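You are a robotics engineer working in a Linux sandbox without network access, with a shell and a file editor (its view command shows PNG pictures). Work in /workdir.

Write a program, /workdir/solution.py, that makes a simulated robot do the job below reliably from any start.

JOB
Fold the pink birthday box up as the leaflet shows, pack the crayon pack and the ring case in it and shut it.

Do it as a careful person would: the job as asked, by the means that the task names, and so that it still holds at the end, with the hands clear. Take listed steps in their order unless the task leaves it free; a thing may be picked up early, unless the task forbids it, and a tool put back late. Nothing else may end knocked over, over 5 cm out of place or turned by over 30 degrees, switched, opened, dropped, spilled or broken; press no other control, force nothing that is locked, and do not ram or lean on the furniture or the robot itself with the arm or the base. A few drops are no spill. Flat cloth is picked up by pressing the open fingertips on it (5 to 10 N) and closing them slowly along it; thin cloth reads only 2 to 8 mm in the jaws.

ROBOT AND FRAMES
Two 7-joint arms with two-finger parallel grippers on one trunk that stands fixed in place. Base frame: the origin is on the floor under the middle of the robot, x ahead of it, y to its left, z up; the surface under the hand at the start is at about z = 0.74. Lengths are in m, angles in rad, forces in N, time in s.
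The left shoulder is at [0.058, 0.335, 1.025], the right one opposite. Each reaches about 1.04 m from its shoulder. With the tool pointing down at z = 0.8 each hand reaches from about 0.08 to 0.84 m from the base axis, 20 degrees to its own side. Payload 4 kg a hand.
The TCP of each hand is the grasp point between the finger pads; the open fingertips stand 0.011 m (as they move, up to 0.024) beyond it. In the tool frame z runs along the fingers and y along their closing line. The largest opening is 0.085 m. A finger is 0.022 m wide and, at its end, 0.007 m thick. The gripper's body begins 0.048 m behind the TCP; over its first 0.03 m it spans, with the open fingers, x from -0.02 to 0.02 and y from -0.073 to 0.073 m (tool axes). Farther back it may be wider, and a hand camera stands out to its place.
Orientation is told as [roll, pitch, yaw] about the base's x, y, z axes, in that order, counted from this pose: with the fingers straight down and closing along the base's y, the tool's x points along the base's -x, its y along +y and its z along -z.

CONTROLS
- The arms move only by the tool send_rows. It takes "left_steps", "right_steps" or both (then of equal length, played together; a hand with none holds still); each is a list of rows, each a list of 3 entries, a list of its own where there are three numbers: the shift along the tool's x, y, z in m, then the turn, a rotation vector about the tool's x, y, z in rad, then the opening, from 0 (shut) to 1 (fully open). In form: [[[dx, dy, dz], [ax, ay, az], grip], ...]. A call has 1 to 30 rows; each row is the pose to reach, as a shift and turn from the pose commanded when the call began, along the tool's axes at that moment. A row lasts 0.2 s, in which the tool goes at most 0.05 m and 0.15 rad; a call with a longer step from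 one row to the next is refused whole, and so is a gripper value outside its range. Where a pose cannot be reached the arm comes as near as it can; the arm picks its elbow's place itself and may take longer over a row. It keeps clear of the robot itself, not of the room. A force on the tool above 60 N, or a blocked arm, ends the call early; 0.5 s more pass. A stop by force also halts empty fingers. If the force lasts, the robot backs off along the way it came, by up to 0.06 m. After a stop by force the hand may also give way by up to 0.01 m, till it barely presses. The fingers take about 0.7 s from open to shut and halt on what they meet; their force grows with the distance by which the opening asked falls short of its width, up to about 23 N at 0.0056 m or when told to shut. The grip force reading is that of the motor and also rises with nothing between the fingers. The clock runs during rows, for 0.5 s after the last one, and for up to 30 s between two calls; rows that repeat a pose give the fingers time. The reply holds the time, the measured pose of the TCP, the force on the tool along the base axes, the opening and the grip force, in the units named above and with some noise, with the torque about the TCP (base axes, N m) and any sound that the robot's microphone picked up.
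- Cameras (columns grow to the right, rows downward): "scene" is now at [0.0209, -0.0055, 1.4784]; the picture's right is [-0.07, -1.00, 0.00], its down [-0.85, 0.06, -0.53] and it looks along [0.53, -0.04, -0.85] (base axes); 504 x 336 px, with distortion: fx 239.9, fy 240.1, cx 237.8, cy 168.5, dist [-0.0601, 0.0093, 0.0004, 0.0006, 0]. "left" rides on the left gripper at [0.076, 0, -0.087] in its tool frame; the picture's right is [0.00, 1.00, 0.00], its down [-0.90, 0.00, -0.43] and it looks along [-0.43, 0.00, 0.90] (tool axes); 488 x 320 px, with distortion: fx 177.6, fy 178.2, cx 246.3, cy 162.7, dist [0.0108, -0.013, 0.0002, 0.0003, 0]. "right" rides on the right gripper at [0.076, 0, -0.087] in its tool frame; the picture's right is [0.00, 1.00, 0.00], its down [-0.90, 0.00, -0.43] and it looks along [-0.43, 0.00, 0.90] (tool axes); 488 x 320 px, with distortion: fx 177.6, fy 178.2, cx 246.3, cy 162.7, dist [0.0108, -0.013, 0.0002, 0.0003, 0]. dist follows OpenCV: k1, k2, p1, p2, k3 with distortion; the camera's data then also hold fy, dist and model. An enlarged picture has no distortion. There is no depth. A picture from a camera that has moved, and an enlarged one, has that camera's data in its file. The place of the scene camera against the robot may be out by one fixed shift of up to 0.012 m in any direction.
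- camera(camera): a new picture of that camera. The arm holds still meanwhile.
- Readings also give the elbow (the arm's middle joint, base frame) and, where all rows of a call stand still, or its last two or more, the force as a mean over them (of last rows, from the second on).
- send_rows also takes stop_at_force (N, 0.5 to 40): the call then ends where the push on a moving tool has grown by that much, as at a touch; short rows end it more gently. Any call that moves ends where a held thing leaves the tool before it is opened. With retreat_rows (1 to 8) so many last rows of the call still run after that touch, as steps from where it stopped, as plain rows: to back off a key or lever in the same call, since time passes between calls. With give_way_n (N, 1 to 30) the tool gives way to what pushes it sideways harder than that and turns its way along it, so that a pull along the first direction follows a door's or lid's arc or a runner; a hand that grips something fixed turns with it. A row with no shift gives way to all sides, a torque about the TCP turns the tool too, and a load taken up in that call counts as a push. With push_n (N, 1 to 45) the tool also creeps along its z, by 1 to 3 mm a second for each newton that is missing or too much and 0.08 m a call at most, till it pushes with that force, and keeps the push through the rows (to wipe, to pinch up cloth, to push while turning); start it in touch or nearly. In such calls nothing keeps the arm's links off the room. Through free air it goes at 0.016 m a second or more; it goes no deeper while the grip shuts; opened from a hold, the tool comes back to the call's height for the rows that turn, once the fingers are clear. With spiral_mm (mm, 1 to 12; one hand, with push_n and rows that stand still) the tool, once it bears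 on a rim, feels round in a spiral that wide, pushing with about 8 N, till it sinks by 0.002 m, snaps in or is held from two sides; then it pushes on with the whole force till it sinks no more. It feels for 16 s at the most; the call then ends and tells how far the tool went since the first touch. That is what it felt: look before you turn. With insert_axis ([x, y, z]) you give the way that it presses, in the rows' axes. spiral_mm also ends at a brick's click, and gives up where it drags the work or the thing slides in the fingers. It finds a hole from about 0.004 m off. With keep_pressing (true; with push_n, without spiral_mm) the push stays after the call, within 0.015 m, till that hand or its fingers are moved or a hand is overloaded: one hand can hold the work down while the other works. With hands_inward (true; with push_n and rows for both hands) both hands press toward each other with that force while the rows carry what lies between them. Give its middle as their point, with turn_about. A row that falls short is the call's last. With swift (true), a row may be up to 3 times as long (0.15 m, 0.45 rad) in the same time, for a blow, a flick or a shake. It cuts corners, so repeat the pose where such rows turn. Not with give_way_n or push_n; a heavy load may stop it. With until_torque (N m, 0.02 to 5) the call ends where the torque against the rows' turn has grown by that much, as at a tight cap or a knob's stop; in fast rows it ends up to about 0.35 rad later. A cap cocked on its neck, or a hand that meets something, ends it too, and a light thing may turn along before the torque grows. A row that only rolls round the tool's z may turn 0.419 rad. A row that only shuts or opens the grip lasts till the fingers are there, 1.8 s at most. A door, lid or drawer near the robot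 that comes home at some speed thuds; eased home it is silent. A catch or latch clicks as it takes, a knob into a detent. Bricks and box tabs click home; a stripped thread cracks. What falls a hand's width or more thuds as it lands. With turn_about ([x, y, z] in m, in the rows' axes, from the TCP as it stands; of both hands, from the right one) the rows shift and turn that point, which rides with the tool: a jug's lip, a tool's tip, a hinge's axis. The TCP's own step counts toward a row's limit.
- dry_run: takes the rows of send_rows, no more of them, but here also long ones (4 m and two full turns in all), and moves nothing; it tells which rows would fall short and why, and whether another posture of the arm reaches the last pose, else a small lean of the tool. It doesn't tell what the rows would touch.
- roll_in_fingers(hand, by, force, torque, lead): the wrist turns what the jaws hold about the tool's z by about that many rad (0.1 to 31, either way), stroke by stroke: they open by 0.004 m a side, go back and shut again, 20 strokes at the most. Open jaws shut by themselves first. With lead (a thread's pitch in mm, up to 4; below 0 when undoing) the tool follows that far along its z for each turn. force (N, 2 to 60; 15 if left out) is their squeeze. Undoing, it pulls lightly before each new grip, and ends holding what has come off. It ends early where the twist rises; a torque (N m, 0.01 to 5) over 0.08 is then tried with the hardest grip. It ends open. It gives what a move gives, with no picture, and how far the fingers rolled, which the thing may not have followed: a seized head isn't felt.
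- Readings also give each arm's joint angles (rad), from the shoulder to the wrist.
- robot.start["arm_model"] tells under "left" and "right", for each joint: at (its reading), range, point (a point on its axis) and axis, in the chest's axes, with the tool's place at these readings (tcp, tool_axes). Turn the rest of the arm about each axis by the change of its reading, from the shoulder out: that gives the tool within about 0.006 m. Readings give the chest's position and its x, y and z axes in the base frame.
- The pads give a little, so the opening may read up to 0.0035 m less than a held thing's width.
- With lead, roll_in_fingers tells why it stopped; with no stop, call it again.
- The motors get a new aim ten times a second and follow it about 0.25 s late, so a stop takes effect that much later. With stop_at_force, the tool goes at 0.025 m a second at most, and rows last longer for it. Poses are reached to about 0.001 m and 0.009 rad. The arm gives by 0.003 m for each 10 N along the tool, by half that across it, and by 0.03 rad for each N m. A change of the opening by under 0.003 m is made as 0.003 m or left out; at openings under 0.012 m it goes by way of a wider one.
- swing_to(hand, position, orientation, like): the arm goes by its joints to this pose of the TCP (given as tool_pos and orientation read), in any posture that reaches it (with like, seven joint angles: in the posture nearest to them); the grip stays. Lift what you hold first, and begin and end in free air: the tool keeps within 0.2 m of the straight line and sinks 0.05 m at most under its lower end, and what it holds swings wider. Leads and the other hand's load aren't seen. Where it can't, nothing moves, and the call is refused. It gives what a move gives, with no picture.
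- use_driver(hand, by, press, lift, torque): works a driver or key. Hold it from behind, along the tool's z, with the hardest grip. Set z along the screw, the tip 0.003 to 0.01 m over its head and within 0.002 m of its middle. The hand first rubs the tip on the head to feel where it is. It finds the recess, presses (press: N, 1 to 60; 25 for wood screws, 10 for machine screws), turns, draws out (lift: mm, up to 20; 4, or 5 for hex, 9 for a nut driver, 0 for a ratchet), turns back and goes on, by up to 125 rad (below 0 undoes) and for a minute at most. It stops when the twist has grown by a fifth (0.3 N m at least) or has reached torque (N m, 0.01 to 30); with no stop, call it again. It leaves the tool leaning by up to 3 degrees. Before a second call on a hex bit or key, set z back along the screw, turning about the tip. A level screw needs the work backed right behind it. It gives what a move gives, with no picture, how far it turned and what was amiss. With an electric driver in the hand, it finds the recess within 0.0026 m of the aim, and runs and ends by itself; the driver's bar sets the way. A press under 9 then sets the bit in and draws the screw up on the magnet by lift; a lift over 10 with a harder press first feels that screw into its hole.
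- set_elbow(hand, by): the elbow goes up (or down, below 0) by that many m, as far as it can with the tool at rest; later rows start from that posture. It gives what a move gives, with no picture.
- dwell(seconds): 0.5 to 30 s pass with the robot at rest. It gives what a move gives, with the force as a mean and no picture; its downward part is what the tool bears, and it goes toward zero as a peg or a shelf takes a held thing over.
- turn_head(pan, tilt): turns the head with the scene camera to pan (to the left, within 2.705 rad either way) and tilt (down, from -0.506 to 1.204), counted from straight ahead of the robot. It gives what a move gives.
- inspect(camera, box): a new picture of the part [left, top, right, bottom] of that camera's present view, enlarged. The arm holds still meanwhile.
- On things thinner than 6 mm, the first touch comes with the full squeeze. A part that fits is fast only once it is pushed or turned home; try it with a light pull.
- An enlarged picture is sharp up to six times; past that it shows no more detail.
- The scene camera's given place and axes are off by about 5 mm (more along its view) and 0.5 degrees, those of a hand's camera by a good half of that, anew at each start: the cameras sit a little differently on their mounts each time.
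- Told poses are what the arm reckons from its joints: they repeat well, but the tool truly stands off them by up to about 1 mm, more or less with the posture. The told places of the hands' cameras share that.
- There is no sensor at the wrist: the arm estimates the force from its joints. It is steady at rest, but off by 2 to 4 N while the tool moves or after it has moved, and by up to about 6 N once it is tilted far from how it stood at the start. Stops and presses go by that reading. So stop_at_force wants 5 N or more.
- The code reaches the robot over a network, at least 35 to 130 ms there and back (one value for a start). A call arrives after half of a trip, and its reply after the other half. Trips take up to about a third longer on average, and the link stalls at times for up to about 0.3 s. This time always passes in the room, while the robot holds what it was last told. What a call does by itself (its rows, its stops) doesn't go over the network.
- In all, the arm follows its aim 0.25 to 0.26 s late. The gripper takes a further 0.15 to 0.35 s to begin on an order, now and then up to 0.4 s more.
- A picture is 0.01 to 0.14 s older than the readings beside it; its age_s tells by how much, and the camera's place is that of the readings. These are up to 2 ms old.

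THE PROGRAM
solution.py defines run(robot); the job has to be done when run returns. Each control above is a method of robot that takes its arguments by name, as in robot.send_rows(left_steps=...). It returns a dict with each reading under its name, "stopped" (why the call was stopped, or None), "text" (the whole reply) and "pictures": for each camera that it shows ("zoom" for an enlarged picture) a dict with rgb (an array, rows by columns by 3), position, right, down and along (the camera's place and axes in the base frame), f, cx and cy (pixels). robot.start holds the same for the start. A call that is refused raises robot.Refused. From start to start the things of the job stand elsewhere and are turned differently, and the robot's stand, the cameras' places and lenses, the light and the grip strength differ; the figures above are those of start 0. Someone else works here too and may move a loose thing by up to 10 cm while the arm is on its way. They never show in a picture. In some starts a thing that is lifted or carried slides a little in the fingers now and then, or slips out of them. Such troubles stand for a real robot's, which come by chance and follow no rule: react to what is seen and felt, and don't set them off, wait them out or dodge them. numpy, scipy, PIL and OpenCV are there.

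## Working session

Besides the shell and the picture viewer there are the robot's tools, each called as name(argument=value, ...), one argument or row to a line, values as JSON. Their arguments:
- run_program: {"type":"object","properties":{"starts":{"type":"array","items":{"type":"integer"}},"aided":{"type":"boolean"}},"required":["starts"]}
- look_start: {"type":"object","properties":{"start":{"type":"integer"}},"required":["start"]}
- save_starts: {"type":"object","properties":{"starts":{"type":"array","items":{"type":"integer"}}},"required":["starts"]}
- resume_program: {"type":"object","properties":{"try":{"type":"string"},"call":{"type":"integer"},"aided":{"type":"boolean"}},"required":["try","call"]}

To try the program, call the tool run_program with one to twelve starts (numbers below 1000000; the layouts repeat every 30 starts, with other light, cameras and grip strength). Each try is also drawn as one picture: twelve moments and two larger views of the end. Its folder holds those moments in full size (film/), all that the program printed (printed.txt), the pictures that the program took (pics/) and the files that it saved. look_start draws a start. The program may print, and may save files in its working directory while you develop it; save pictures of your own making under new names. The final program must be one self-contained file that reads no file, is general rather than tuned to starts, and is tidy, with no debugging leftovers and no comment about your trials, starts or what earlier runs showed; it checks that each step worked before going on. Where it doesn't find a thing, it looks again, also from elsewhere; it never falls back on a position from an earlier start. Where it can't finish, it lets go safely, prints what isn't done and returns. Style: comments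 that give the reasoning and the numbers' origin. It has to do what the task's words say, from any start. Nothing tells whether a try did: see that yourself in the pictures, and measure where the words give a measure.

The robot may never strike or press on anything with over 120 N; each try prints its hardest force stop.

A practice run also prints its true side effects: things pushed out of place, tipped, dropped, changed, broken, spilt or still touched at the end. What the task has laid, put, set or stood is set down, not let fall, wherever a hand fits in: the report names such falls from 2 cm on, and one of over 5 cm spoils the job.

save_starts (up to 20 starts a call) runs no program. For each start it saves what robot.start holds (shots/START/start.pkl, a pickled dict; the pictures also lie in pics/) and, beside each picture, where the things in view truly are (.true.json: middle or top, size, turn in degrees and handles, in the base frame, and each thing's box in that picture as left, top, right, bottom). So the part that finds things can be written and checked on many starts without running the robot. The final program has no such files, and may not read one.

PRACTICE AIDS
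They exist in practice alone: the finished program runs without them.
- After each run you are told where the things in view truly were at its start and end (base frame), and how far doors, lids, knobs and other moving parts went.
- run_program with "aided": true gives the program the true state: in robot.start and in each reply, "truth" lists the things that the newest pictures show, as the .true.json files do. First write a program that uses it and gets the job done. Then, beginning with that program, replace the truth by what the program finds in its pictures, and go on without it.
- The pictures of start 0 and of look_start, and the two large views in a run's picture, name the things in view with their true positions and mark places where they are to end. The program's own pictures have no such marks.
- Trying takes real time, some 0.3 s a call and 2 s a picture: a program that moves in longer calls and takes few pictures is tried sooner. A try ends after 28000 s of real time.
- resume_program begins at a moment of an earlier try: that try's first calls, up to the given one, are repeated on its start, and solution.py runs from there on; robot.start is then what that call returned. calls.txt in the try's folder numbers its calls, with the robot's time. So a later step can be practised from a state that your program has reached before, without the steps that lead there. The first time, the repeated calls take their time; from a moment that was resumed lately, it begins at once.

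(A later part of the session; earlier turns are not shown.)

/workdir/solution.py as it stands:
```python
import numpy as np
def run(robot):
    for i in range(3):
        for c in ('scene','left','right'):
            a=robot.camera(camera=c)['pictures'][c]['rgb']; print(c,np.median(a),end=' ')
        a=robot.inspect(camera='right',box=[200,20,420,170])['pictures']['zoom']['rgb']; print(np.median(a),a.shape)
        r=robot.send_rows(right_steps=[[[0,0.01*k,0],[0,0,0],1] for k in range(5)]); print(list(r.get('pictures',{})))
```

View /workdir/start0/pics/000_scene.png

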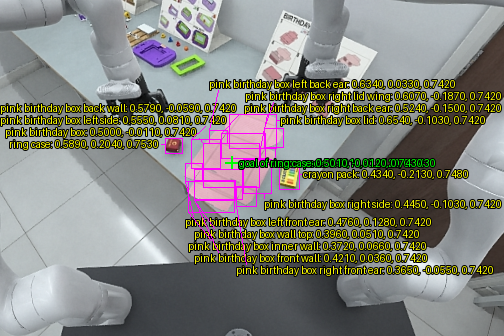

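```bash
cd /workdir; for r in 021 022 023 024 025 026 027 028 ; do echo "=== $r"; awk '/^def run/{p=1} p' runs/${r}_start21/solution.py | cut -c1-220; head -3 runs/${r}_start21/calls.txt | cut -c1-150; done
```

```text
=== 021
def run(robot):
    b=resume(robot,'020_start21',39); b.snap(); b.frame(); print(b.o,b.yaw); free(b)
    square(b); b.frame(); print(b.o,b.yaw)
    front1(b); b.frame(); print(b.o,b.yaw)
    front2(b); b.frame(); print(b.o,b.yaw)
1 1.1 s turn_head
2 11.2 s swing_to
3 20.9 s swing_to
=== 022
def run(robot):
    b=resume(robot,'021_start21',43); b.snap(); b.frame(); print(b.o,b.yaw); free(b)
    front1(b); b.frame(); print(b.o,b.yaw)
    front2(b); b.frame(); print(b.o,b.yaw)
1 1.1 s turn_head
2 11.2 s swing_to
3 20.9 s swing_to
=== 023
def run(robot):
    b=resume(robot,'022_start21',75); b.snap(); b.frame(); print(b.o,b.yaw)
    h='right'; o='left'
    T=lambda z: b.pose(o,[-60,-62,z],270,(-30,0),0,low=True)
    b.mv({o:[dz(b.P[o],20),dz(b.P[o],85),T(85),T(64)]},step=20); b.sh('over')
    P=b.P[h].copy(); P[6]=13
    b.mv({h:[P]*3}); b.sh('loose'); print(b.last[h+'_width'])
    for z in (56,52,48,44,40):
        r=b.mv({o:[T(z)]},step=4); b.sh(z); print(r['text'][-150:] if z==44 else '')
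    b.snap()
    P[6]=30
    b.mv({o:[T(90)],h:[P]*4}); b.sh('off')
    b.mv({h:[dz(P,80)]}); b.sh('rel'); b.snap()
1 1.1 s turn_head
2 11.2 s swing_to
3 20.9 s swing_to
=== 024
def run(robot):
    b=resume(robot,'023_start21',82); b.snap(); b.frame(); print(b.o,b.yaw)
    h='right'; o='left'
    T=lambda z: b.pose(o,[-60,-62,z],270,(-30,0),0,low=True)
    z0=b.P[h][2]-740; print(z0, b.where(h))
    for y,z in ((-56,0),(-58,0),(-60,-1),(-62,-2),(-64,-3),(-66,-5)):
        r=b.mv({h:[b.pose(h,[6,y,z0+z],270,(0,0),17,finger=(0,1))]*2},step=4); b.sh(y)
    b.snap()
    P=b.P[h].copy(); P[6]=60
    b.mv({o:[T(90)]}); b.sh('off')
    b.mv({h:[P]*4}); b.sh('rel'); b.snap()
1 1.1 s turn_head
2 11.2 s swing_to
3 20.9 s swing_to
=== 025
def run(robot):
    b=resume(robot,'023_start21',77); b.snap(); b.frame(); print(b.o,b.yaw)
    h='right'; o='left'
    T=lambda z: b.pose(o,[-60,-62,z],270,(-30,0),0,low=True)
    P=b.P[h].copy()
    for z in (52,46,41):
        r=b.mv({o:[T(z)]},step=4); b.sh(z)
    for z in (5,10,15,20):
        r=b.mv({h:[dz(P,-z)]},step=4); b.sh(-z); print(b.last[h+'_width'])
    b.snap()
    b.mv({o:[T(90)],h:[dz(P,-4)]}); b.sh('off')
    P=b.P[h].copy(); P[6]=60
    b.mv({h:[P]*4}); b.sh('rel'); b.snap()
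1 1.1 s turn_head
2 11.2 s swing_to
3 20.9 s swing_to
=== 026
def run(robot):
    b=resume(robot,'023_start21',77); b.snap(); b.frame(); print(b.o,b.yaw)
    h='right'; o='left'
    T=lambda z: b.pose(o,[-60,-62,z],270,(-30,0),0,low=True)
    P=b.P[h].copy()
    r=b.mv({o:[T(45)]},step=4); b.sh('press'); print(b.last[h+'_gripper_force'])
    for w,z in ((6,0),(9.3,0),(9.3,6),(0,10),(0,16)):
        P[6]=w; r=b.mv({h:[dz(P,-z)]*3},step=4); b.sh((w,z)); print(b.last[h+'_width'],b.last[h+'_gripper_force'])
        if 'heard' in r: break
    P[6]=0
    b.mv({o:[T(100)],h:[dz(P,-3)]}); b.sh('off')
    Q=b.P[h].copy(); Q[:3]+=b.B@V(0,-110,0)
    b.mv({h:[Q],o:[park(b,o,270,0)]},step=15); b.sh('pulled',1)
    Q[6]=50; b.mv({h:[Q]*4+[dz(Q,80),park(b,h,180)]}); b.sc=b.look('scene'); b.frame(); print(b.o,b.yaw)
    for h in ('right','left'):
        s=SG[h]; o=OTHER[h]
        fold_flap(b,h,[s*77,193],[s,0],43,172,180,hold(b,o,[-s*30,190],w=0),back_to=85)
        up=lambda h,turn: b.pose(h,[SG[h]*110,190,120],turn,w=0)
        b.mv({o:[dz(b.P[o],100),up(o,180 if h=='right' else 270)],h:[b.up(h,100),up(h,270)]}); b.frame(); print(b.o,b.yaw)
    fold_flap(b,'right',[25,240.5],[0,1],42.5,182,270,hold(b,'left',[-35,165],w=0),back_to=90)
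    b.mv({h:[b.up(h,120),b.pose(h,[SG[h]*150,100,140],270,w=0)] for h in HANDS}); b.frame(); print(b.o,b.yaw)
    b.snap((0,100,20)); b.sh('',1)
1 1.1 s turn_head
2 11.2 s swing_to
3 20.9 s swing_to
=== 027
def run(robot):
    b=resume(robot,'026_start21',105); b.snap((0,240,20),90); print(b.o,b.yaw, b.T['box']['centre'],b.T['box']['yaw'])
    for k in ('lid flap','lid','back wall'):
        print(k,b.T.get(k))
    h='right'; hinge=V(25,240.5); out=V(0,1); turn=270; length=42.5; bite=6; inset=11; lean1=20
    def at(a,r,lean,w,n=0.,z0=0.):
        a=rad(a); d=r*np.cos(a)+n*np.sin(a); z=z0+r*np.sin(a)+n*(1-np.cos(a))
        return b.pose(h,[*(V(*hinge)+out*d),z],turn,out*lean,w,finger=out)
    for a in (52,61,70,79,88,97):
        b.mv({h:[at(a,np.interp(a,[43,90],[length-bite,length-inset]),np.interp(a,[60,130],[3.5,lean1]),np.interp(a,[65,100],[85,30]),np.interp(a,[45,90],[0,1.5]))]},step=12); b.sh(a,1); print(b.last['right_width'])
        b.look('right')
1 1.1 s turn_head
2 11.2 s swing_to
3 20.9 s swing_to
=== 028
def run(robot):
    b=resume(robot,'026_start21',101); b.snap(); b.frame(); print(b.o,b.yaw)
    fold_flap(b,'right',[25,240.5],[0,1],42.5,182,270,hold(b,'left',[-35,165],w=0),back_to=90)
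    b.mv({h:[b.up(h,120),b.pose(h,[SG[h]*150,100,140],270,w=0)] for h in HANDS}); b.snap(); b.frame(); print(b.o,b.yaw); b.sh('flap',1)
    lid1(b)
1 1.1 s turn_head
2 11.2 s swing_to
3 20.9 s swing_to
```

```bash
cd /workdir; for r in 023 024 025; do echo "=== $r"; cut -c1-170 runs/${r}_start21/printed.txt; done
```

```text
=== 023
[447.  15. 740.] -79.38034472384487
77 over l e[ 0.6 -0.4 -0.3] F[-0.  -1.2  1.2] r e[-0.1  0.5  1.8] F[ 1.7 -0.   5.6] fw=90 iw=121 lbe=89 lfe=90 ls=88 rbe=91 rfe=90 rs=88 wt=58
78 loose l e[ 0.5 -0.3 -0.1] F[ 0.  -1.   1.3] r e[-0.1  0.4  0.5] F[ 0.2 -0.2  2. ] fw=90 iw=122 lbe=89 lfe=90 ls=88 rbe=91 rfe=90 rs=88 wt=46
0.0139
79 56 l e[0.6 0.5 1.4] F[-1.2 -1.4  7.4] r e[-0.2  0.4  0.4] F[ 0.1 -0.2  1.7] fw=90 iw=122 lbe=89 lfe=90 ls=88 rbe=91 rfe=90 rs=88 wt=46

80 52 l e[0.7 1.  4.4] F[-1.1 -1.1 13.8] r e[-0.3  0.2  0.3] F[-0.1 -0.5  1.4] fw=90 iw=116 lbe=89 lfe=90 ls=88 rbe=91 rfe=90 rs=88 wt=53

81 48 l e[0.8 2.  6.5] F[-1.5 -0.3 21.3] r e[-0.3  0.1  0.3] F[-0.2 -0.6  1. ] fw=90 iw=103 lbe=89 lfe=90 ls=88 rbe=91 rfe=90 rs=88 wt=67

82 44 l e[ 0.9  2.7 10. ] F[-1.8 -1.6 27.9] r e[-0.3  0.1  0.2] F[-0.  -0.7  0.9] fw=90 iw=98 lbe=89 lfe=90 ls=88 rbe=91 rfe=90 rs=88 wt=73
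283, -2.443]
chest position: [-0.0002, 0.0, 1.0248]
chest axes: [[1.0, 0.0, 0.0003], [0.0, 1.0, 0.0], [-0.0003, 0.0, 1.0]]
head pan, tilt: [0.0, 1.03]
83 40 l e[ 0.9  2.7 13.9] F[-3.1 -3.  38.6] r e[-0.3  0.   0.2] F[ 0.  -0.5  0.9] fw=90 iw=98 lbe=89 lfe=90 ls=88 rbe=91 rfe=90 rs=88 wt=73

85 off l e[ 0.5 -0.1 -0.9] F[-0.2 -0.3  0.7] r e[0.  1.2 0.7] F[-0.   0.8  1.8] fw=88 iw=98 lbe=89 lfe=89 ls=88 rbe=91 rfe=89 rs=88 wt=53
86 rel l e[ 0.4  0.2 -0.8] F[-0.8  1.1  0.8] r e[ 0.6 -0.  -0.7] F[-0.6  0.1 -0.2] bw=3 fw=81 iw=85 lbe=88 lfe=89 ls=88 l=2 rbe=90 rfe=89 rs=88 wt=41
=== 024
[445.  14. 740.] -79.78913230892209
26.600000000000023 [  4.5 -60.7  26.6]
84 -56 l e[1.  1.7 9.5] F[-2.6 -2.8 27.8] r e[-0.2  0.9  0.2] F[-0.8  1.7  1. ] fw=89 iw=96 lbe=89 lfe=90 ls=88 rbe=91 rfe=90 rs=88 wt=75
85 -58 l e[1.  1.7 9.5] F[-2.5 -2.8 27.9] r e[-0.   2.4 -0.1] F[-0.4  4.9 -0.4] fw=89 iw=96 lbe=89 lfe=90 ls=88 rbe=91 rfe=90 rs=88 wt=75
86 -60 l e[1.1 1.5 9.5] F[-2.4 -3.  27.8] r e[0.2 3.  1. ] F[-1.2  6.2  0.7] fw=89 iw=96 lbe=89 lfe=90 ls=88 rbe=91 rfe=90 rs=88 wt=75
87 -62 l e[1.  1.4 9.5] F[-2.4 -3.1 27.9] r e[0.2 4.5 1.9] F[0.7 7.1 2.8] fw=89 iw=96 lbe=89 lfe=90 ls=88 rbe=91 rfe=90 rs=88 wt=75
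88 -64 l e[1.1 1.3 9.5] F[-2.2 -3.3 27.8] r e[0.5 4.9 2.6] F[0.7 7.8 4. ] fw=89 iw=96 lbe=89 lfe=90 ls=88 rbe=91 rfe=90 rs=88 wt=75
89 -66 l e[1.1 1.3 9.5] F[-2.2 -3.4 27.9] r e[0.4 6.7 4.3] F[1.9 9.2 7.3] fw=89 iw=96 lbe=89 lfe=90 ls=88 rbe=91 rfe=90 rs=88 wt=75
91 off l e[ 0.1  0.2 -0.5] F[ 0.8 -0.8  0.3] r e[0.4 0.4 0.1] F[-0.5  0.2  2.8] fw=89 iw=102 lbe=89 lfe=90 ls=88 rbe=91 rfe=90 rs=88 wt=68
92 rel l e[ 0.4  0.2 -0.8] F[ 0.8 -0.5  0.4] r e[0.6 0.9 0.4] F[0.4 0.3 1.8] fw=86 iw=89 lbe=89 lfe=89 ls=88 rbe=91 rfe=89 rs=88 wt=51
=== 025
[447.  15. 740.] -79.03480331486207
79 52 l e[0.5 0.5 4.5] F[-1.5 -2.8 15.5] r e[-0.3  0.7  1.5] F[1.3 1.1 4.8] fw=90 iw=121 lbe=89 lfe=90 ls=88 rbe=91 rfe=90 rs=88 wt=59
80 46 l e[ 0.5  0.6 10.2] F[-3.1 -4.6 30.9] r e[-0.2  0.8  1.5] F[1.4 1.4 4.8] fw=90 iw=120 lbe=89 lfe=90 ls=88 rbe=91 rfe=90 rs=88 wt=59
81 41 l e[ 0.4  0.8 15.2] F[-4.4 -6.4 44.1] r e[-0.2  0.9  1.4] F[1.4 1.9 4.7] fw=90 iw=120 lbe=89 lfe=90 ls=88 rbe=91 rfe=90 rs=88 wt=60
82 -5 l e[ 0.5  1.1 15. ] F[-4.4 -5.9 43.4] r e[-0.1  0.9  6.2] F[ 2.8 -1.2 15.2] fw=90 iw=118 lbe=89 lfe=90 ls=88 rbe=91 rfe=90 rs=88 wt=62
0.0092
  ! 83 heard click, click
83 -10 l e[ 0.5  1.9 13. ] F[-6.8 -4.5 45.3] r e[0.2 1.1 9.3] F[ 3.4 -1.9 21.4] fw=90 iw=101 lbe=89 lfe=90 ls=89 rbe=91 rfe=90 rs=89 wt=80
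0.0096
84 -15 l e[ 0.5  2.  12.8] F[-3.9 -3.1 37.5] r e[ 0.2  1.3 14. ] F[ 5.8 -5.1 32.6] fw=90 iw=99 lbe=89 lfe=90 ls=89 rbe=91 rfe=90 rs=89 wt=82
0.0096
85 -20 l e[ 0.5  2.  12.5] F[-4.1 -3.  37.1] r e[ 0.   1.3 18.7] F[ 7.3 -5.7 38.9] fw=90 iw=96 lbe=89 lfe=90 ls=89 rbe=91 rfe=90 rs=89 wt=84
0.0096
87 off l e[ 0.2  0.1 -0.8] F[-1.  -0.6  0.7] r e[0.1 1.5 2.6] F[0.4 1.6 6.3] fw=90 iw=95 lbe=89 lfe=90 ls=89 rbe=91 rfe=90 rs=89 wt=86
88 rel l e[ 0.3  0.1 -1. ] F[-1.  -0.5  0.8] r e[ 0.1  0.5 -0.4] F[0.6 0.3 2.2] fw=90 iw=95 lbe=89 lfe=90 ls=89 rbe=91 rfe=90 rs=89 wt=84
```

```bash
cd /workdir; for r in 020 022 036 037; do echo "=== $r"; awk '/^def run/{p=1} p' runs/${r}_start21/solution.py | cut -c1-220; cut -c1-150 runs/${r}_start21/printed.txt | sed 's/lbe=89 //; s/lfe=90 //; s/rbe=91 //; s/rfe=90 //; s/ls=8[89] //; s/rs=8[89] //'; done
```

```text
=== 020
def run(robot):
    b=Bot2(robot); b.frame()
    b.call('turn_head',pan=0,tilt=1.03)
    for h in HANDS: b.home(h)
    b.sc=b.look('scene'); b.frame(); print(b.o,b.yaw)
    for h in ('right','left'):
        fold_side(b,h); o=OTHER[h]
        if h=='left': break
        b.mv({o:b.letgo(o)+[park(b,o,180)],h:[b.up(h,100),park(b,h,270)]}); b.frame(); print(b.o,b.yaw)
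    b.frame(); print(b.o,b.yaw)
    for e in(-1,1): fold_ear(b,'left',e)
    b.mv({'left':[b.up('left',100),park(b,'left',270)],'right':b.letgo('right')+[park(b,'right',180,0)]}); b.frame(); print(b.o,b.yaw)
    ha,hp=hold(b,'left',[-35,0],w=40)
    b.mv({'left':ha+hp},step=15)
    for e in(-1,1): fold_ear(b,'right',e)
    b.mv({'right':[b.up('right',100),park(b,'right',270)],'left':b.letgo('left')}); b.frame(); print(b.o,b.yaw)
    b.snap(); b.sh()
    front1(b); b.frame(); print(b.o,b.yaw)
    front2(b); b.frame(); print(b.o,b.yaw)
[436.  11. 740.] -81.17362904577209
7 bite l e[0.4 0.5 9.6] F[-3.7 -1.8 22.1] r e[ 3.8 -0.1  0.6] F[5.9 0.1 3.3] 
8 lift l e[0.4 0.5 9.6] F[-3.9 -1.9 22.2] r e[ 5.4 -0.2 -0.3] F[8.2 1.1 1.4] rs=37
10 bent l e[0.2 0.5 9.6] F[-3.8 -1.8 22. ] r e[ 2.  -0.3  4.5] F[ 5.1 -1.8 11.9] rbe=-35 rfe=-35 rs=149
11 rel l e[0.3 0.5 9.6] F[-3.7 -1.8 22.1] r e[ 0.5 -0.5  0.2] F[-1.4 -0.8 -0.4] rbe=-14 rfe=-14 rs=85
[437.  12. 740.] -81.17362904577209
15 bite l e[-4.8 -0.7  0.6] F[-7.2 -1.8  5.2] r e[-0.5  0.8  9.6] F[ 2.3 -2.8 19.7] rbe=-14 rfe=-14 rs=85
16 lift l e[-5.6 -0.7 -0.5] F[-9.4 -1.3  3.2] r e[-0.5  0.8  9.6] F[ 2.6 -2.9 19.9] ls=37 rbe=-14 rfe=-14 rs=85
18 bent l e[-0.5 -0.3  3.7] F[-4.7 -1.6 10.1] r e[-0.3  0.9  9.6] F[ 2.4 -2.8 19.9] lbe=-46 lfe=-46 ls=151 rbe=-14 rfe=-14 rs=85
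19 rel l e[-0.7 -0.6 -0.1] F[-1.5 -0.2  0.8] r e[-0.4  0.9  9.6] F[ 2.3 -2.9 20.1] lbe=-20 lfe=-20 ls=86 rbe=-14 rfe=-14 rs=85
[437.  11. 740.] -81.17362904577209
22 ear l e[ 0.3 -0.3  0.1] F[ 0.2 -2.4  0.9] r e[2.9 5.  9.1] F[ 4.8 -0.  18.2] lbe=-20 lfe=158 ls=78 rbe=-14 rfe=-14 rs=85
23 rel l e[-0.3 -0.3  0.9] F[ 0.3 -0.7  0.7] r e[2.7 5.  9.1] F[ 4.9 -0.  18.5] lbe=-20 ls=77 rbe=-14 rfe=-14 rs=85
26 ear l e[ 0.2 -0.6  0.2] F[-0.6 -0.3  1.3] r e[2.2 4.8 9.1] F[ 4.2 -0.2 18.6] lbe=156 ls=77 rbe=-14 rfe=-14 rs=85
27 rel l e[0.3 0.1 0.1] F[-1.   0.6  0. ] r e[2.1 4.8 9.1] F[ 4.  -0.2 18.5] ls=76 rbe=-14 rfe=-14 rs=85
[440.   9. 740.] -79.38034472384487
STOP 30 stopped in row 1 (left hand): the held thing left the tool; the commanded pose is now the 
33 ear l e[ 1.3  0.7 10. ] F[-1.7  0.3  5.1] r e[-0.1 -0.1  0.4] F[-1.3  0.8  1.1] lfe=89 ls=76 rbe=-14 rfe=154 rs=76
34 rel l e[ 1.4  0.7 10. ] F[-1.6  0.4  5.2] r e[0.7 0.  0.5] F[-0.6 -0.1  0.2] lfe=89 ls=76 rbe=-14 rfe=88 rs=76
37 ear l e[1.4 0.2 9.9] F[-1.7 -0.3  5.3] r e[-0.2 -0.1 -0.4] F[-2.   0.8  0.7] lfe=89 ls=76 rbe=160 rfe=88 rs=75
38 rel l e[1.4 0.2 9.9] F[-1.6 -0.3  5.5] r e[ 0.1 -0.1  0.5] F[-0.3  0.5 -0.9] lfe=89 ls=76 rfe=88 rs=75
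[444.  14. 740.] -79.78913230892209
40  l e[0.4 0.  9.3] F[-0.7 -1.   0.7] r e[0.5 0.1 0.4] F[-1.4  0.3 -0.2] lfe=89 ls=76 rfe=88 rs=75
43 bite l e[ 1.6  0.5 14. ] F[-2.  -1.3 10.4] r e[-0.1 -4.8  0.7] F[-0.7 -7.   5.9] lbe=75 lfe=89 ls=77 rfe=88 rs=75
44 up l e[ 1.7  3.1 13.9] F[-1.9  0.6 10.2] r e[-0.1  0.3 -0.7] F[-1.1 -0.1  0. ] lbe=75 lfe=89 ls=77 rfe=88 rs=75
45 pinch l e[ 1.7  3.1 13.9] F[-1.9  0.6 10.1] r e[-0.2 -0.2  0.3] F[-1.4  0.9  0.4] lbe=75 lfe=89 ls=77 rfe=88 rs=75
0.0
46 raised l e[ 1.7  3.1 13.9] F[-1.7  0.5 10. ] r e[ 0.2 -0.4 -0.2] F[-0.4 -1.8  0.1] lbe=75 lfe=89 ls=77 rfe=88 rs=75
47 held l e[ 1.8  3.  13.9] F[-1.7  0.6 10.1] r e[ 0.1 -0.4  0.1] F[-0.4 -1.8  0.1] lbe=75 lfe=89 ls=77 rfe=88 rs=75
48 open l e[ 1.8  3.  13.9] F[-1.6  0.6 10. ] r e[ 0.4 -0.  -0.6] F[-1.2 -1.4  0.5] lbe=75 lfe=89 ls=77 rfe=88 rs=75
49 45 l e[ 1.8  3.  13.9] F[-1.9  0.4 10.3] r e[-0.5 -0.3 -0.4] F[-0.4  0.6  1.4] lbe=75 lfe=89 ls=77 rfe=88 rs=75
50 65 l e[ 1.8  3.  13.9] F[-1.9  0.4 10.4] r e[0.5 0.3 0.1] F[-0.5 -0.7  2.1] lbe=75 lfe=89 ls=77 rfe=88 rs=75
51 85 l e[ 1.8  3.  13.9] F[-1.6  0.5 10.2] r e[ 0.1  0.5 -0.6] F[-1. -0.  1.] lbe=75 lfe=89 ls=77 rfe=88 rs=75
52 100 l e[ 1.8  3.  13.9] F[-1.7  0.6 10.1] r e[ 0.2 -0.   0.3] F[-0.3  0.8  1.8] lbe=75 lfe=89 ls=77 rfe=88 rs=75
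53 115 l e[ 1.8  3.  13.9] F[-1.7  0.5 10.2] r e[-0.  -0.3 -0.8] F[0.1 1.3 1.1] lbe=75 lfe=89 ls=77 rfe=88 rs=75
54 held l e[ 1.9  2.9 13.9] F[-1.6  0.5 10.1] r e[-0.1 -0.2 -0.3] F[0.1 1.3 1. ] lbe=75 lfe=89 ls=77 rfe=88 rs=75
56 rel l e[ 1.9  2.9 13.9] F[-1.7  0.4 10.1] r e[ 0.3 -0.4 -0.1] F[-0.2  2.5  1.1] lbe=75 lfe=89 ls=77 rfe=88 rs=75
[456.  16. 740.] -79.44481856705121
57 behind l e[ 1.9  2.8 13.9] F[-1.4  0.5 10.1] r e[ 0.1 -0.1  0.1] F[-0.1  0.5  2.1] lbe=75 lfe=89 ls=77 rfe=88 rs=75 [ 0.1  0.8 -0.5  2.  -0.
58 (50, 65, 26) l e[ 1.9  2.8 13.9] F[-1.6  0.4 10.3] r e[-0.3  0.2 -0.7] F[ 0.7 -0.1  2.1] lbe=75 lfe=89 ls=77 rfe=88 rs=75
59 (70, 70, 26) l e[ 1.9  2.8 13.9] F[-1.3  0.6 10. ] r e[ 0.8  0.5 -0.2] F[0.2 0.4 1.5] lbe=75 lfe=89 ls=77 rfe=88 rs=75
60 (85, 80, 26) l e[ 1.9  2.8 13.9] F[-1.5  0.4 10.2] r e[-0.  -0.1 -0. ] F[ 0.4 -0.1  2.4] lbe=75 lfe=89 ls=77 rfe=88 rs=75
61 (90, 90, 30) l e[ 1.9  2.8 13.9] F[-1.4  0.5 10.2] r e[0.2 0.4 0.5] F[0.  0.  1.7] lbe=75 lfe=89 ls=77 rfe=88 rs=75
63 180 l e[ 2.   2.8 13.9] F[-1.4  0.5 10.1] r e[0.7 0.3 0.3] F[-0.2  0.  -0.6] lbe=75 lfe=89 ls=77 rfe=88 rs=75
   w 0.0317 []
64 195 l e[ 2.   2.8 13.9] F[-1.4  0.5 10.1] r e[-0.2 -0.2  0.3] F[0.1 0.3 0.9] lbe=75 lfe=89 ls=77 rfe=88 rs=75
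   w 0.0317 []
65 210 l e[ 2.   2.8 13.9] F[-1.5  0.4 10.1] r e[-0.2  0.4  0. ] F[-0.9 -0.8  1.3] lbe=75 lfe=89 ls=77 rfe=88 rs=75
   w 0.0317 []
66 225 l e[ 2.   2.8 13.9] F[-1.5  0.4 10.2] r e[ 0.5 -0.3 -0.3] F[-0.8  1.2  1.1] lbe=75 lfe=89 ls=77 rfe=88 rs=75
   w 0.0277 []
67 240 l e[ 2.   2.8 13.9] F[-1.4  0.5 10.2] r e[-0.1  0.3 -0.5] F[-0.2  1.4  1. ] lbe=75 lfe=89 ls=77 rfe=88 rs=75
   w 0.0215 []
68 255 l e[ 2.   2.8 13.9] F[-1.4  0.4 10.2] r e[-0.4  0.3 -0.1] F[-0.7  1.5  0.5] lbe=75 lfe=89 ls=77 rfe=88 rs=75
   w 0.0155 []
69 268 l e[ 2.   2.8 13.9] F[-1.5  0.4 10.2] r e[-0.2  0.2  0.2] F[0.3 1.  1.3] lbe=75 lfe=89 ls=77 rfe=88 rs=75
   w 0.0096 []
70 270 l e[ 2.   2.8 13.9] F[-1.5  0.4 10.2] r e[-0.4 -0.2 -0.4] F[-0.   1.   2.2] lbe=75 lfe=89 ls=77 rfe=88 rs=75
   w 0.0 []
72 rel l e[ 1.9  2.7 13.9] F[-1.4  0.4 10. ] r e[0.2 0.6 0.2] F[-1.1  0.5  0. ] lbe=75 lfe=89 ls=77 rfe=88 rs=75
[456.  15. 740.] -79.44481856705121
=== 022
def run(robot):
    b=resume(robot,'021_start21',43); b.snap(); b.frame(); print(b.o,b.yaw); free(b)
    front1(b); b.frame(); print(b.o,b.yaw)
    front2(b); b.frame(); print(b.o,b.yaw)
[444.  14. 740.] -79.72666935837071
47 bite l e[ 1.6  0.9 12.3] F[-5.3 -3.  24. ] r e[-0.5 -4.8  0.6] F[-0.9 -6.8  4.6] lbe=88 lfe=89 ls=91 rfe=88 rs=85
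48 up l e[ 2.3  3.4 12. ] F[-3.8 -0.6 22.8] r e[ 0.4 -1.8  0.1] F[-0.3 -2.1  1.7] fw=2 iw=61 lbe=88 lfe=89 ls=91 rfe=88 rs=85 wt=18
49 pinch l e[ 2.4  3.3 12. ] F[-3.7 -0.9 22.9] r e[-0.6  3.6  0.5] F[-0.6  5.5  0.5] fw=9 iw=62 lbe=88 lfe=89 ls=91 rfe=88 rs=85 wt=18
0.0033
50 raised l e[ 2.5  3.5 13.2] F[-3.  -1.3 23.9] r e[-0.6 -1.3 -0.9] F[-1.7 -4.6 -2.7] bw=2 fw=86 lbe=88 lfe=89 ls=87 rfe=89 rs=85 wt=2
51 held l e[ 2.6  3.6 13.2] F[-3.  -1.2 24. ] r e[-0.4 -1.2 -0.7] F[-1.5 -4.4 -2.6] bw=2 fw=86 lbe=88 lfe=89 ls=87 rfe=89 rs=85 wt=2
52 open l e[ 2.7  3.7 12.4] F[-2.7 -2.1 22.1] r e[-0.1 -0.1 -0.4] F[ 0.4 -0.5  1. ] fw=81 iw=25 lbe=88 lfe=89 ls=87 rfe=88 rs=85 wt=10
53 45 l e[ 2.7  3.7 12.4] F[-2.6 -2.1 21.8] r e[-0.4 -0.   0.9] F[-0.4 -0.2  4.6] fw=84 iw=36 lbe=88 lfe=89 ls=87 rfe=89 rs=85 wt=14
54 65 l e[ 2.7  3.7 12.4] F[-2.7 -2.  22.2] r e[-0.3  0.4  2.2] F[-0.4 -0.2  5.2] fw=86 iw=46 lbe=88 lfe=89 ls=87 rfe=89 rs=85 wt=18
55 85 l e[ 2.7  3.7 12.4] F[-2.5 -2.1 21.9] r e[-0.3  1.   2.4] F[-0.4  0.3  5.6] fw=87 iw=59 lbe=88 lfe=89 ls=87 rfe=89 rs=85 wt=22
56 100 l e[ 2.7  3.7 12.4] F[-2.6 -2.1 22. ] r e[-0.4  1.6  3. ] F[-0.8 -0.1  5.8] fw=90 iw=69 lbe=88 ls=87 rs=85 wt=22
57 115 l e[ 2.7  3.7 12.4] F[-2.5 -2.1 22. ] r e[-0.6  1.1  2.4] F[-0.4  2.1  6.1] fw=90 iw=84 lbe=88 ls=87 rfe=91 rs=85 wt=22
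58 held l e[ 2.8  3.7 12.4] F[-2.5 -2.1 22. ] r e[-0.6  1.2  2.1] F[-0.5  2.2  5.5] fw=90 iw=85 lbe=88 ls=87 rfe=91 rs=85 wt=22
60 rel l e[ 2.8  3.7 12.4] F[-2.3 -1.9 21.6] r e[ 0.4 -0.4  0.4] F[0.6 0.8 1. ] fw=51 iw=47 lbe=88 ls=87 rfe=88 rs=85 wt=9
[447.  16. 740.] -79.44481856705119
61 behind l e[ 2.8  3.7 12.4] F[-2.4 -2.1 22.2] r e[-0.1 -0.7  0.2] F[-0.3  1.2  1.4] fw=51 iw=47 lbe=88 ls=87 rfe=88 rs=85 wt=9 [ 0.1  
62 (50, 65, 26) l e[ 2.9  3.8 12.4] F[-2.4 -2.1 21.9] r e[ 0.5 -0.3 -0.2] F[-0.2 -0.7  0.9] fw=53 iw=47 lbe=88 ls=87 rfe=88 rs=85 wt=10
63 (70, 70, 26) l e[ 2.9  3.8 12.4] F[-2.4 -2.  22. ] r e[ 0.1 -0.3  0.3] F[-0.8 -1.4  1.8] fw=72 iw=53 lbe=88 ls=87 rfe=88 rs=85 wt=11
64 (85, 80, 26) l e[ 2.9  3.8 12.4] F[-2.3 -2.  21.9] r e[ 0.  -0.5  0.9] F[-0.6 -0.4  3.2] fw=86 iw=63 lbe=88 ls=87 rfe=89 rs=85 wt=14
65 (90, 90, 30) l e[ 2.9  3.8 12.4] F[-2.4 -1.9 22. ] r e[-0.2 -1.2  1.2] F[ 0.3 -0.7  5.1] fw=90 iw=73 lbe=88 ls=87 rfe=91 rs=85 wt=18
67 180 l e[ 2.9  3.8 12.4] F[-2.4 -1.8 21.9] r e[ 0.4 -0.8  0.7] F[ 0.4 -1.3  2.8] fw=90 iw=73 lbe=88 ls=87 rfe=91 rs=85 wt=17
   w 0.032 []
68 195 l e[ 3.   3.7 12.4] F[-2.3 -1.8 21.8] r e[ 0.5 -0.6  1.4] F[-0.5 -1.2  4.9] fw=90 iw=83 lbe=88 ls=87 rfe=91 rs=85 wt=20
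   w 0.032 []
69 210 l e[ 3.   3.7 12.4] F[-2.4 -2.  22. ] r e[0.5 0.8 1.5] F[-0.3  0.3  6.1] fw=90 iw=94 lbe=88 ls=87 rfe=91 rs=85 wt=21
   w 0.0323 []
70 225 l e[ 3.   3.7 12.4] F[-2.3 -1.9 21.9] r e[0.1 1.  1.5] F[-0.6  0.7  5.7] fw=89 iw=109 lbe=88 ls=87 rs=85 wt=21
   w 0.0284 []
71 240 l e[ 3.   3.7 12.4] F[-2.2 -1.8 22. ] r e[-0.2 -0.6  1.9] F[ 0.6 -2.3  8.4] fw=90 iw=127 lbe=88 ls=87 rs=86 wt=20
   w 0.0201 []
STOP 72 stopped in row 2 (right hand): the held thing left the tool; the commanded pose is now the
73 255 l e[ 2.6  3.7 12.1] F[-2.  -0.5 24.5] r e[-0.5  2.   2.6] F[0.2 1.4 5.8] fw=90 iw=127 lbe=88 ls=87 rs=87 wt=25
   w 0.0191 []
74 268 l e[ 2.6  3.7 12.1] F[-2.3 -0.7 25.2] r e[-0.6  2.8  3.8] F[0.  2.7 7.1] fw=90 iw=125 lbe=88 ls=87 rs=87 wt=37
   w 0.0152 []
75 270 l e[ 2.6  3.7 12.1] F[-2.1 -0.6 24.7] r e[-0.2  1.2  2.5] F[0.9 1.1 7. ] fw=91 iw=124 lbe=88 rs=87 wt=52
   w 0.0106 []
77 rel l e[ 2.7  3.7 12.1] F[-2.1 -0.7 24.8] r e[0.3 0.3 0.3] F[ 0.3  0.3 -0.6] fw=52 iw=73 lbe=88 lfe=88 ls=87 rfe=88 rs=85 wt=24
[447.  15. 740.] -79.38034472384487
=== 036
def run(robot):
    b=resume(robot,'035_start21',109); b.snap()
    P=b.P['right'].copy(); P[:3]+=b.B@V(0,30,0); P[4:6]=0
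    b.mv({'right':[P]})
    b.mv({h:[b.up(h,120),b.pose(h,[SG[h]*150,100,140],270,w=0)] for h in HANDS}); b.snap(); b.frame(); print(b.o,b.yaw); b.sh('flap',1)
    pack(b,'right','crayon pack',(25,4),180,55,180,5)
    pack(b,'left','ring case',(-36,3),270,50,90,8)
    shift(b,'right',(400,10),-118)
    lid5(b); lid6(b)
[339.  -4. 740.] -80.5
113 flap l e[ 0.5  0.3 -0.3] F[ 0.2 -0.7  0.7] r e[ 0.8  0.6 -0.6] F[-0.4  0.8 -0.3] fw=90 iw=101 llw=100 lf=53 rlw=99 wt=78
115 grip l e[ 0.7  0.3 -0.5] F[-1.6 -0.9  0.7] r e[0.7 0.3 1.4] F[-1.2  0.9  0.3]  [ 0.3  0.4 -0.2  1.9  0.1  0.9 -2.3] [ 0.1  0.9 -0.4  1.5  0.4  0.8
0.0548 19.7
117 down l e[ 0.7  0.2 -0.5] F[-1.  -1.2  0.4] r e[0.2 0.9 1.9] F[-1.3  0.   2.2]  [ 0.3  0.4 -0.2  1.9  0.1  0.9 -2.3] [ 0.6  0.7 -0.4  1.9  0.5  0.6
crayon pack [27.1  4.6 11. ] -90.5
121 grip l e[ 0.6 -0.2  0.5] F[-1.1 -1.   1. ] r e[ 0.5  0.5 -0.4] F[-1.6 -0.5  0.1]  [ 0.1  0.8 -0.2  1.8  0.2  0.6 -1.9] [ 0.1  0.4 -0.6  2.   0.3  
0.0502 19.6
123 down l e[0.3 0.2 1.1] F[-0.1 -1.5  2.7] r e[ 0.6  0.5 -0.4] F[-1.5 -0.4  0.4]  [ 0.7  0.7 -0.1  2.   0.1  0.5 -2.7] [ 0.1  0.4 -0.6  2.   0.3  0.8
ring case [-36.   3.  16.] 90.5
127 pinch l e[ 0.4 -0.1 -0.7] F[-0.8 -1.1  0. ] r e[0.  0.8 0.1] F[ 0.3 -0.4  0.1]  [ 0.5  0.2 -0.2  2.2  0.1  0.7 -2.4] [ 0.9  0.6 -0.2  2.   0.2  0.
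128 moved l e[ 0.3  0.1 -0.7] F[-0.  -1.5  0. ] r e[-0.7  0.8  0.1] F[-0.2 -0.1  0.4] iw=103 [ 0.5  0.2 -0.2  2.2  0.1  0.7 -2.4] [ 1.   0.7  0.2  1.8
      box [1.3 1.8 1. ] 0.0 0
132 hold l e[0.4 1.5 6.8] F[-1.2 -2.6 20.6] r e[-0.1  0.8  0.1] F[-0.7 -1.5 -0.1] wt=76 [-0.2  0.7 -0.6  2.  -0.2  0.6 -1.2] [ 0.2  0.9 -0.1  1.4 -0.1
133 pinch l e[0.3 1.4 6.7] F[-1.4 -2.5 20.7] r e[0.3 0.5 0.4] F[ 0.  -0.1  0.2] rlw=90
0.0026
135 raised l e[-0.9  1.3  6.5] F[-2.3 -2.5 19.5] r e[1.3 1.1 0. ] F[1.7 6.1 0.8] bw=59 l=4 [-0.2  0.7 -0.6  2.  -0.2  0.6 -1.2] [ 1.7  0.8  0.9  2.1  
136 rel l e[-0.6  1.6  6.4] F[-1.5 -2.1 19.6] r e[0.3 0.7 0.5] F[-1.   1.3  0.1] bw=23 l=-0
137 behind l e[-0.6  1.7  6.4] F[-1.4 -2.3 19.8] r e[0.  0.7 0.6] F[0.5 0.5 1.3]  [-0.2  0.7 -0.6  2.  -0.2  0.6 -1.2] [ 0.1  1.  -0.1  1.1 -0.3  1.1 
138 (30, 3, 0) l e[-0.6  1.7  6.3] F[-1.4 -2.1 19.4] r e[0.1 0.9 0.6] F[ 0.2 -0.8 -0.1] bw=32 l=2
      box [1.3 1.8 2. ] 0.0 0
139 (43, 5, 0) l e[-0.6  1.7  6.3] F[-1.3 -2.  19.5] r e[0.  1.1 1.2] F[-0.3 -0.9 -0.8] bw=44 l=4
      box [1.3 1.8 2. ] 0.0 0
140 (55, 7, 94) l e[-0.6  1.6  6.3] F[-1.4 -2.2 19.2] r e[-0.1  1.1  0.9] F[-0.4 -1.4 -0.6] bw=56 l=7
      box [1.3 1.8 2. ] 0.0 0
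141 (64, 10, 75) l e[-0.6  1.7  6.3] F[-1.4 -2.2 19.3] r e[-0.   0.4  0.3] F[-0.5  0.3  0.2] bw=66
      box [1.3 1.8 2. ] 0.0 0
142 (73, 10, 50) l e[-0.7  1.8  6.3] F[-1.3 -2.  18.9] r e[0.  0.3 0.3] F[0.3 0.5 0.6] bw=76
      box [1.3 1.8 2. ] 0.0 0
143 (83, 10, 35) l e[-0.7  1.8  6.2] F[-1.1 -2.  18.7] r e[-0.1  1.2  0.5] F[-0.1  0.3  0.6] bw=85
      box [1.3 1.8 1. ] 0.0 0
144 (90, 15, 32) l e[-0.6  1.7  6.2] F[-1.5 -2.1 19.4] r e[0.  2.9 1.1] F[0.3 2.8 1.8] bw=90 l=12
      box [1.3 1.8 2. ] 0.0 0
145 (90, 30, 32) l e[-0.6  1.7  6.2] F[-1.4 -1.6 19. ] r e[-0.1  2.7  0.9] F[-0.4  2.4  1.8] l=27
      box [1.3 1.8 2. ] 0.0 0
146 (90, 45, 32) l e[-0.6  1.5  6.2] F[-2.1 -1.9 19.8] r e[-0.2  2.8  1.4] F[0.7 3.3 2.3] l=41
      box [1.3 1.8 2. ] 0.0 0
147 (90, 60, 32) l e[-0.6  1.7  6.2] F[-1.6 -1.7 18.3] r e[-0.   2.3  1.4] F[-0.8  2.6  2. ] l=56
      box [1.3 1.8 1. ] 0.0 0
148 unheld l e[ 0.5  0.4 -0.6] F[-0.3 -1.1  0.8] r e[-0.3  0.5  1.5] F[0.1 0.2 2.8]  [-0.4  0.5 -1.   2.3 -0.4  0.2 -1.1] [ 0.5  0.8 -0.1  1.5 -0.3  0
      box [2.2 0.1 1. ] 0.0 0
150 (-68, 105) l e[ 0.5  0.2 -0.2] F[-1.2  0.3  1.6] r e[-0.4  0.6  0.7] F[ 0.  -0.2  1.9] lf=56
      box [2.2 0.1 1. ] 0.0 0
151 (-62, 92) l e[ 0.1  0.2 -0.5] F[ 0.1 -1.7  2.3] r e[-0.2  0.9  0.2] F[0.2 0.3 0.3] l=59 lf=76
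      box [2.2 0.1 1. ] 0.0 0
152 (-55, 80) l e[ 0.1  0.5 -0.8] F[-1.2 -1.3  2.4] r e[-0.4  1.   0.4] F[0.2 0.5 0.1] bw=85 l=67 lf=86
      box [2.2 0.1 1. ] 0.0 0
153 (-52, 68) l e[ 0.5  0.2 -0.4] F[-0.5 -2.4  2.2] r e[-0.3  0.8  0.5] F[ 0.2 -0.2  0.1] l=72 lf=82
      box [3.  7.2 1. ] -1.0 0
155 65 l e[ 0.2 -0.5 -0.5] F[-0.3 -0.6  1.7] r e[-0.5  1.2  1.2] F[-0.7 -0.5  1.7] l=74
      box [2.5 8.1 1. ] -2.0 0
156 70 l e[ 0.2 -0.7 -0.4] F[-0.2 -1.   1.6] r e[-0.6  1.9  2.5] F[0.1 0.6 4. ] lf=79
      box [2.5 8.1 1. ] -2.0 0
157 75 l e[ 0.2 -0.8 -0.2] F[-0.4 -1.9  2. ] r e[-0.6  2.4  4. ] F[1.4 1.6 5.9] l=76 lf=77
      box [2.5 8.1 1. ] -2.0 0
158 80 l e[ 0.1 -1.5 -0.3] F[-0.7 -3.8  2.4] r e[-0.8  6.2  3.3] F[-0.2  5.5  5. ] bw=90 l=71 lf=83
      box [2.5 8.1 1. ] -2.0 0
160 away l e[-0.1 -0.2 -0.6] F[-0.3 -0.6  0. ] r e[-0.1  0.9  1. ] F[0.2 0.  3.4] l=75 lf=54
      box [3.4 6.3 1. ] -1.0 0
161 3 l e[ 0.  -0.2 -1. ] F[ 0.1 -1.3  0. ] r e[-0.8  1.2  2.6] F[ 0.2 -0.1  3.1] l=82
162 0 l e[ 0.1 -0.2 -0.9] F[ 0.1 -1.3  0. ] r e[-0.9  1.   3.8] F[-0.3 -0.7  5.8] l=84 lf=44
163 -4 l e[ 0.1 -0.3 -0.9] F[ 0.1 -1.3  0. ] r e[-1.1  1.1  6.6] F[ 1.3 -0.9 10.7] lf=35
164 -8 l e[ 0.3 -0.3 -0.8] F[ 0.1 -1.3  0. ] r e[-0.8  1.1  9.7] F[ 3.2 -1.4 16.9] l=87 lf=23
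166 rel l e[ 0.1 -0.2 -0.9] F[ 0.1 -1.3  0. ] r e[-0.4  1.   0.7] F[-0.4  0.7  0.2] l=76 lf=36
169 end l e[ 0.1 -0.2 -1. ] F[-0.1 -1.4  0.4] r e[ 0.1  0.7 -0.4] F[-1.5  0.   0.5] l=52 lf=40 rbe=89
      box [2.5 5.9 1. ] -1.0 0
=== 037
def run(robot):
    b=resume(robot,'036_start21',147); b.snap()
    lid7(b)
149 slid l e[-0.7  1.4  6.3] F[-2.7 -1.  18.1] r e[-1.  -0.1  3.6] F[ 1.5 -0.5  4.7] bw=90 fw=90 iw=103 lbe=90 llw=99 l=53 lf=53 r
      box [1.8 0.9 1. ] 0.0 0
150 pressed l e[-0.7  1.4  6.3] F[-2.8 -0.7 17.4] r e[-1.6  0.  11.3] F[ 4.  -1.8 17.9] l=62 [-0.2  0.8 -0.6  2.  -0.2  0.6 -1.2] [ 0.4  1.  -0.1  1.1
      box [1.8 0.9 1. ] 0.0 0
151 unheld l e[ 0.5 -0.1  0.2] F[ 0.  -1.1  0.5] r e[-2.5  0.4 11.3] F[ 2.7 -1.9 17.6]  [ 0.3  0.5 -0.7  2.1  0.5  0.7 -0.8] [ 0.4  1.  -0.1  1.1 -0.3
      box [1.3 1.8 1. ] 0.0 0
152 56 l e[ 0.2  0.  -0. ] F[ 0.3 -1.4  1.4] r e[-2.7  0.4 11.3] F[ 2.6 -1.8 17.4] 
      box [0.4 1.4 1. ] 0.0 0
153 64 l e[ 0.5  0.1 -0.3] F[-1.2 -2.7  0.4] r e[-2.8  0.7 11.3] F[ 2.5 -1.4 17.4] lf=61
      box [0.4 1.4 1. ] 0.0 0
154 72 l e[ 0.3 -0.2 -0.3] F[ 0.1 -2.2  1.5] r e[-2.9  0.6 11.5] F[ 2.2 -1.2 17.4] lf=68
      box [0.4 1.4 1. ] 0.0 0
155 80 l e[ 0.3 -0.7 -0.1] F[ 0.3 -3.3 -0.1] r e[-2.9  1.  11.5] F[ 2.  -0.8 17.4] lf=76
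      box [0.4 1.4 1. ] 0.0 0
156 88 l e[ 0.2 -0.2 -0.5] F[-1.  -2.7  0.9] r e[-3.   1.3 11.2] F[ 1.8 -0.5 17.1] lf=84
      box [0.4 1.4 1. ] 0.0 0
157 96 l e[ 0.5 -0.6  0. ] F[-1.1 -3.7  1. ] r e[-3.   1.5 11.2] F[ 1.6 -0.  17. ] lf=92
      box [0.4 1.4 1. ] 0.0 0
158 101 l e[ 0.5 -0.2 -0.6] F[ 0.8 -3.3  1.2] r e[-3.1  1.7 11.1] F[ 1.6  0.2 17.1] lf=97
      box [0.4 1.4 1. ] 0.0 0
160 66 l e[ 0.2 -1.1 -1.1] F[-0.8 -3.6  1.2] r e[-3.3  3.9 14. ] F[ 2.   0.6 22.9] bw=87 l=68 lf=95 rfe=90
      box [0.4 1.4 1. ] 0.0 0
161 70 l e[ 0.5 -0.6 -0.6] F[ 0.2 -2.6 -0.2] r e[-3.2  3.6 13.9] F[ 1.4  1.1 20.1] l=73
      box [0.4 1.4 1. ] 0.0 0
162 74 l e[ 0.4  0.2 -0.3] F[-0.7 -1.5  0.7] r e[-3.5  3.6 13.9] F[ 1.4  2.  20.3] l=77
      box [0.4 1.4 1. ] 0.0 0
163 78 l e[ 0.5  0.2 -0.3] F[-0.7 -1.6  0.6] r e[-3.6  3.5 13.8] F[ 1.6  1.5 20.5] l=82
      box [0.4 1.4 1. ] 0.0 0
165 away l e[0.  0.  0.3] F[ 0.9 -1.1 -0.4] r e[-3.8  3.4 13.8] F[ 1.1  1.4 20.1] 
      box [0.4 1.4 1. ] 0.0 0
166 over l e[ 0.2  0.4 -0.7] F[ 0.2 -1.2  1.2] r e[0.2 0.5 0.1] F[ 0.4 -2.5 -0.2] 
167 15 l e[ 0.2  0.4 -0.6] F[ 0.2 -2.1  2.5] r e[0.2 0.6 0.3] F[ 0.4 -2.5 -0.2] l=85 lf=92
168 8 l e[-0.1  0.1  0.2] F[ 0.6 -1.6  2.6] r e[0.2 0.6 0.3] F[ 0.4 -2.5 -0.2] l=88 lf=91
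169 3 l e[0.  0.1 0.3] F[0.1 0.  2.1] r e[0.2 0.6 0.3] F[ 0.4 -2.5 -0.2] l=90 lf=89
170 0 l e[-0.2 -0.2  0.3] F[ 0.3 -1.1  1.9] r e[0.2 0.6 0.3] F[ 0.4 -2.4 -0.2] 
171 -3 l e[-0.2 -0.1  0.3] F[ 0.3 -0.8  2.8] r e[0.2 0.6 0.3] F[ 0.4 -2.5 -0.3] l=93 lf=87
173 rel l e[-0.1  0.4 -0.4] F[ 0.6 -2.2  0.5] r e[0.2 0.6 0.3] F[ 0.4 -2.5 -0.2] 
176 end l e[-0.1  0.  -1.2] F[ 0.6 -1.1  1.5] r e[-0.5  0.5 -0.2] F[-1.3 -0.   0.8] rs=89
      box [ 2.7 -0.8  1. ] 0.0 0
```

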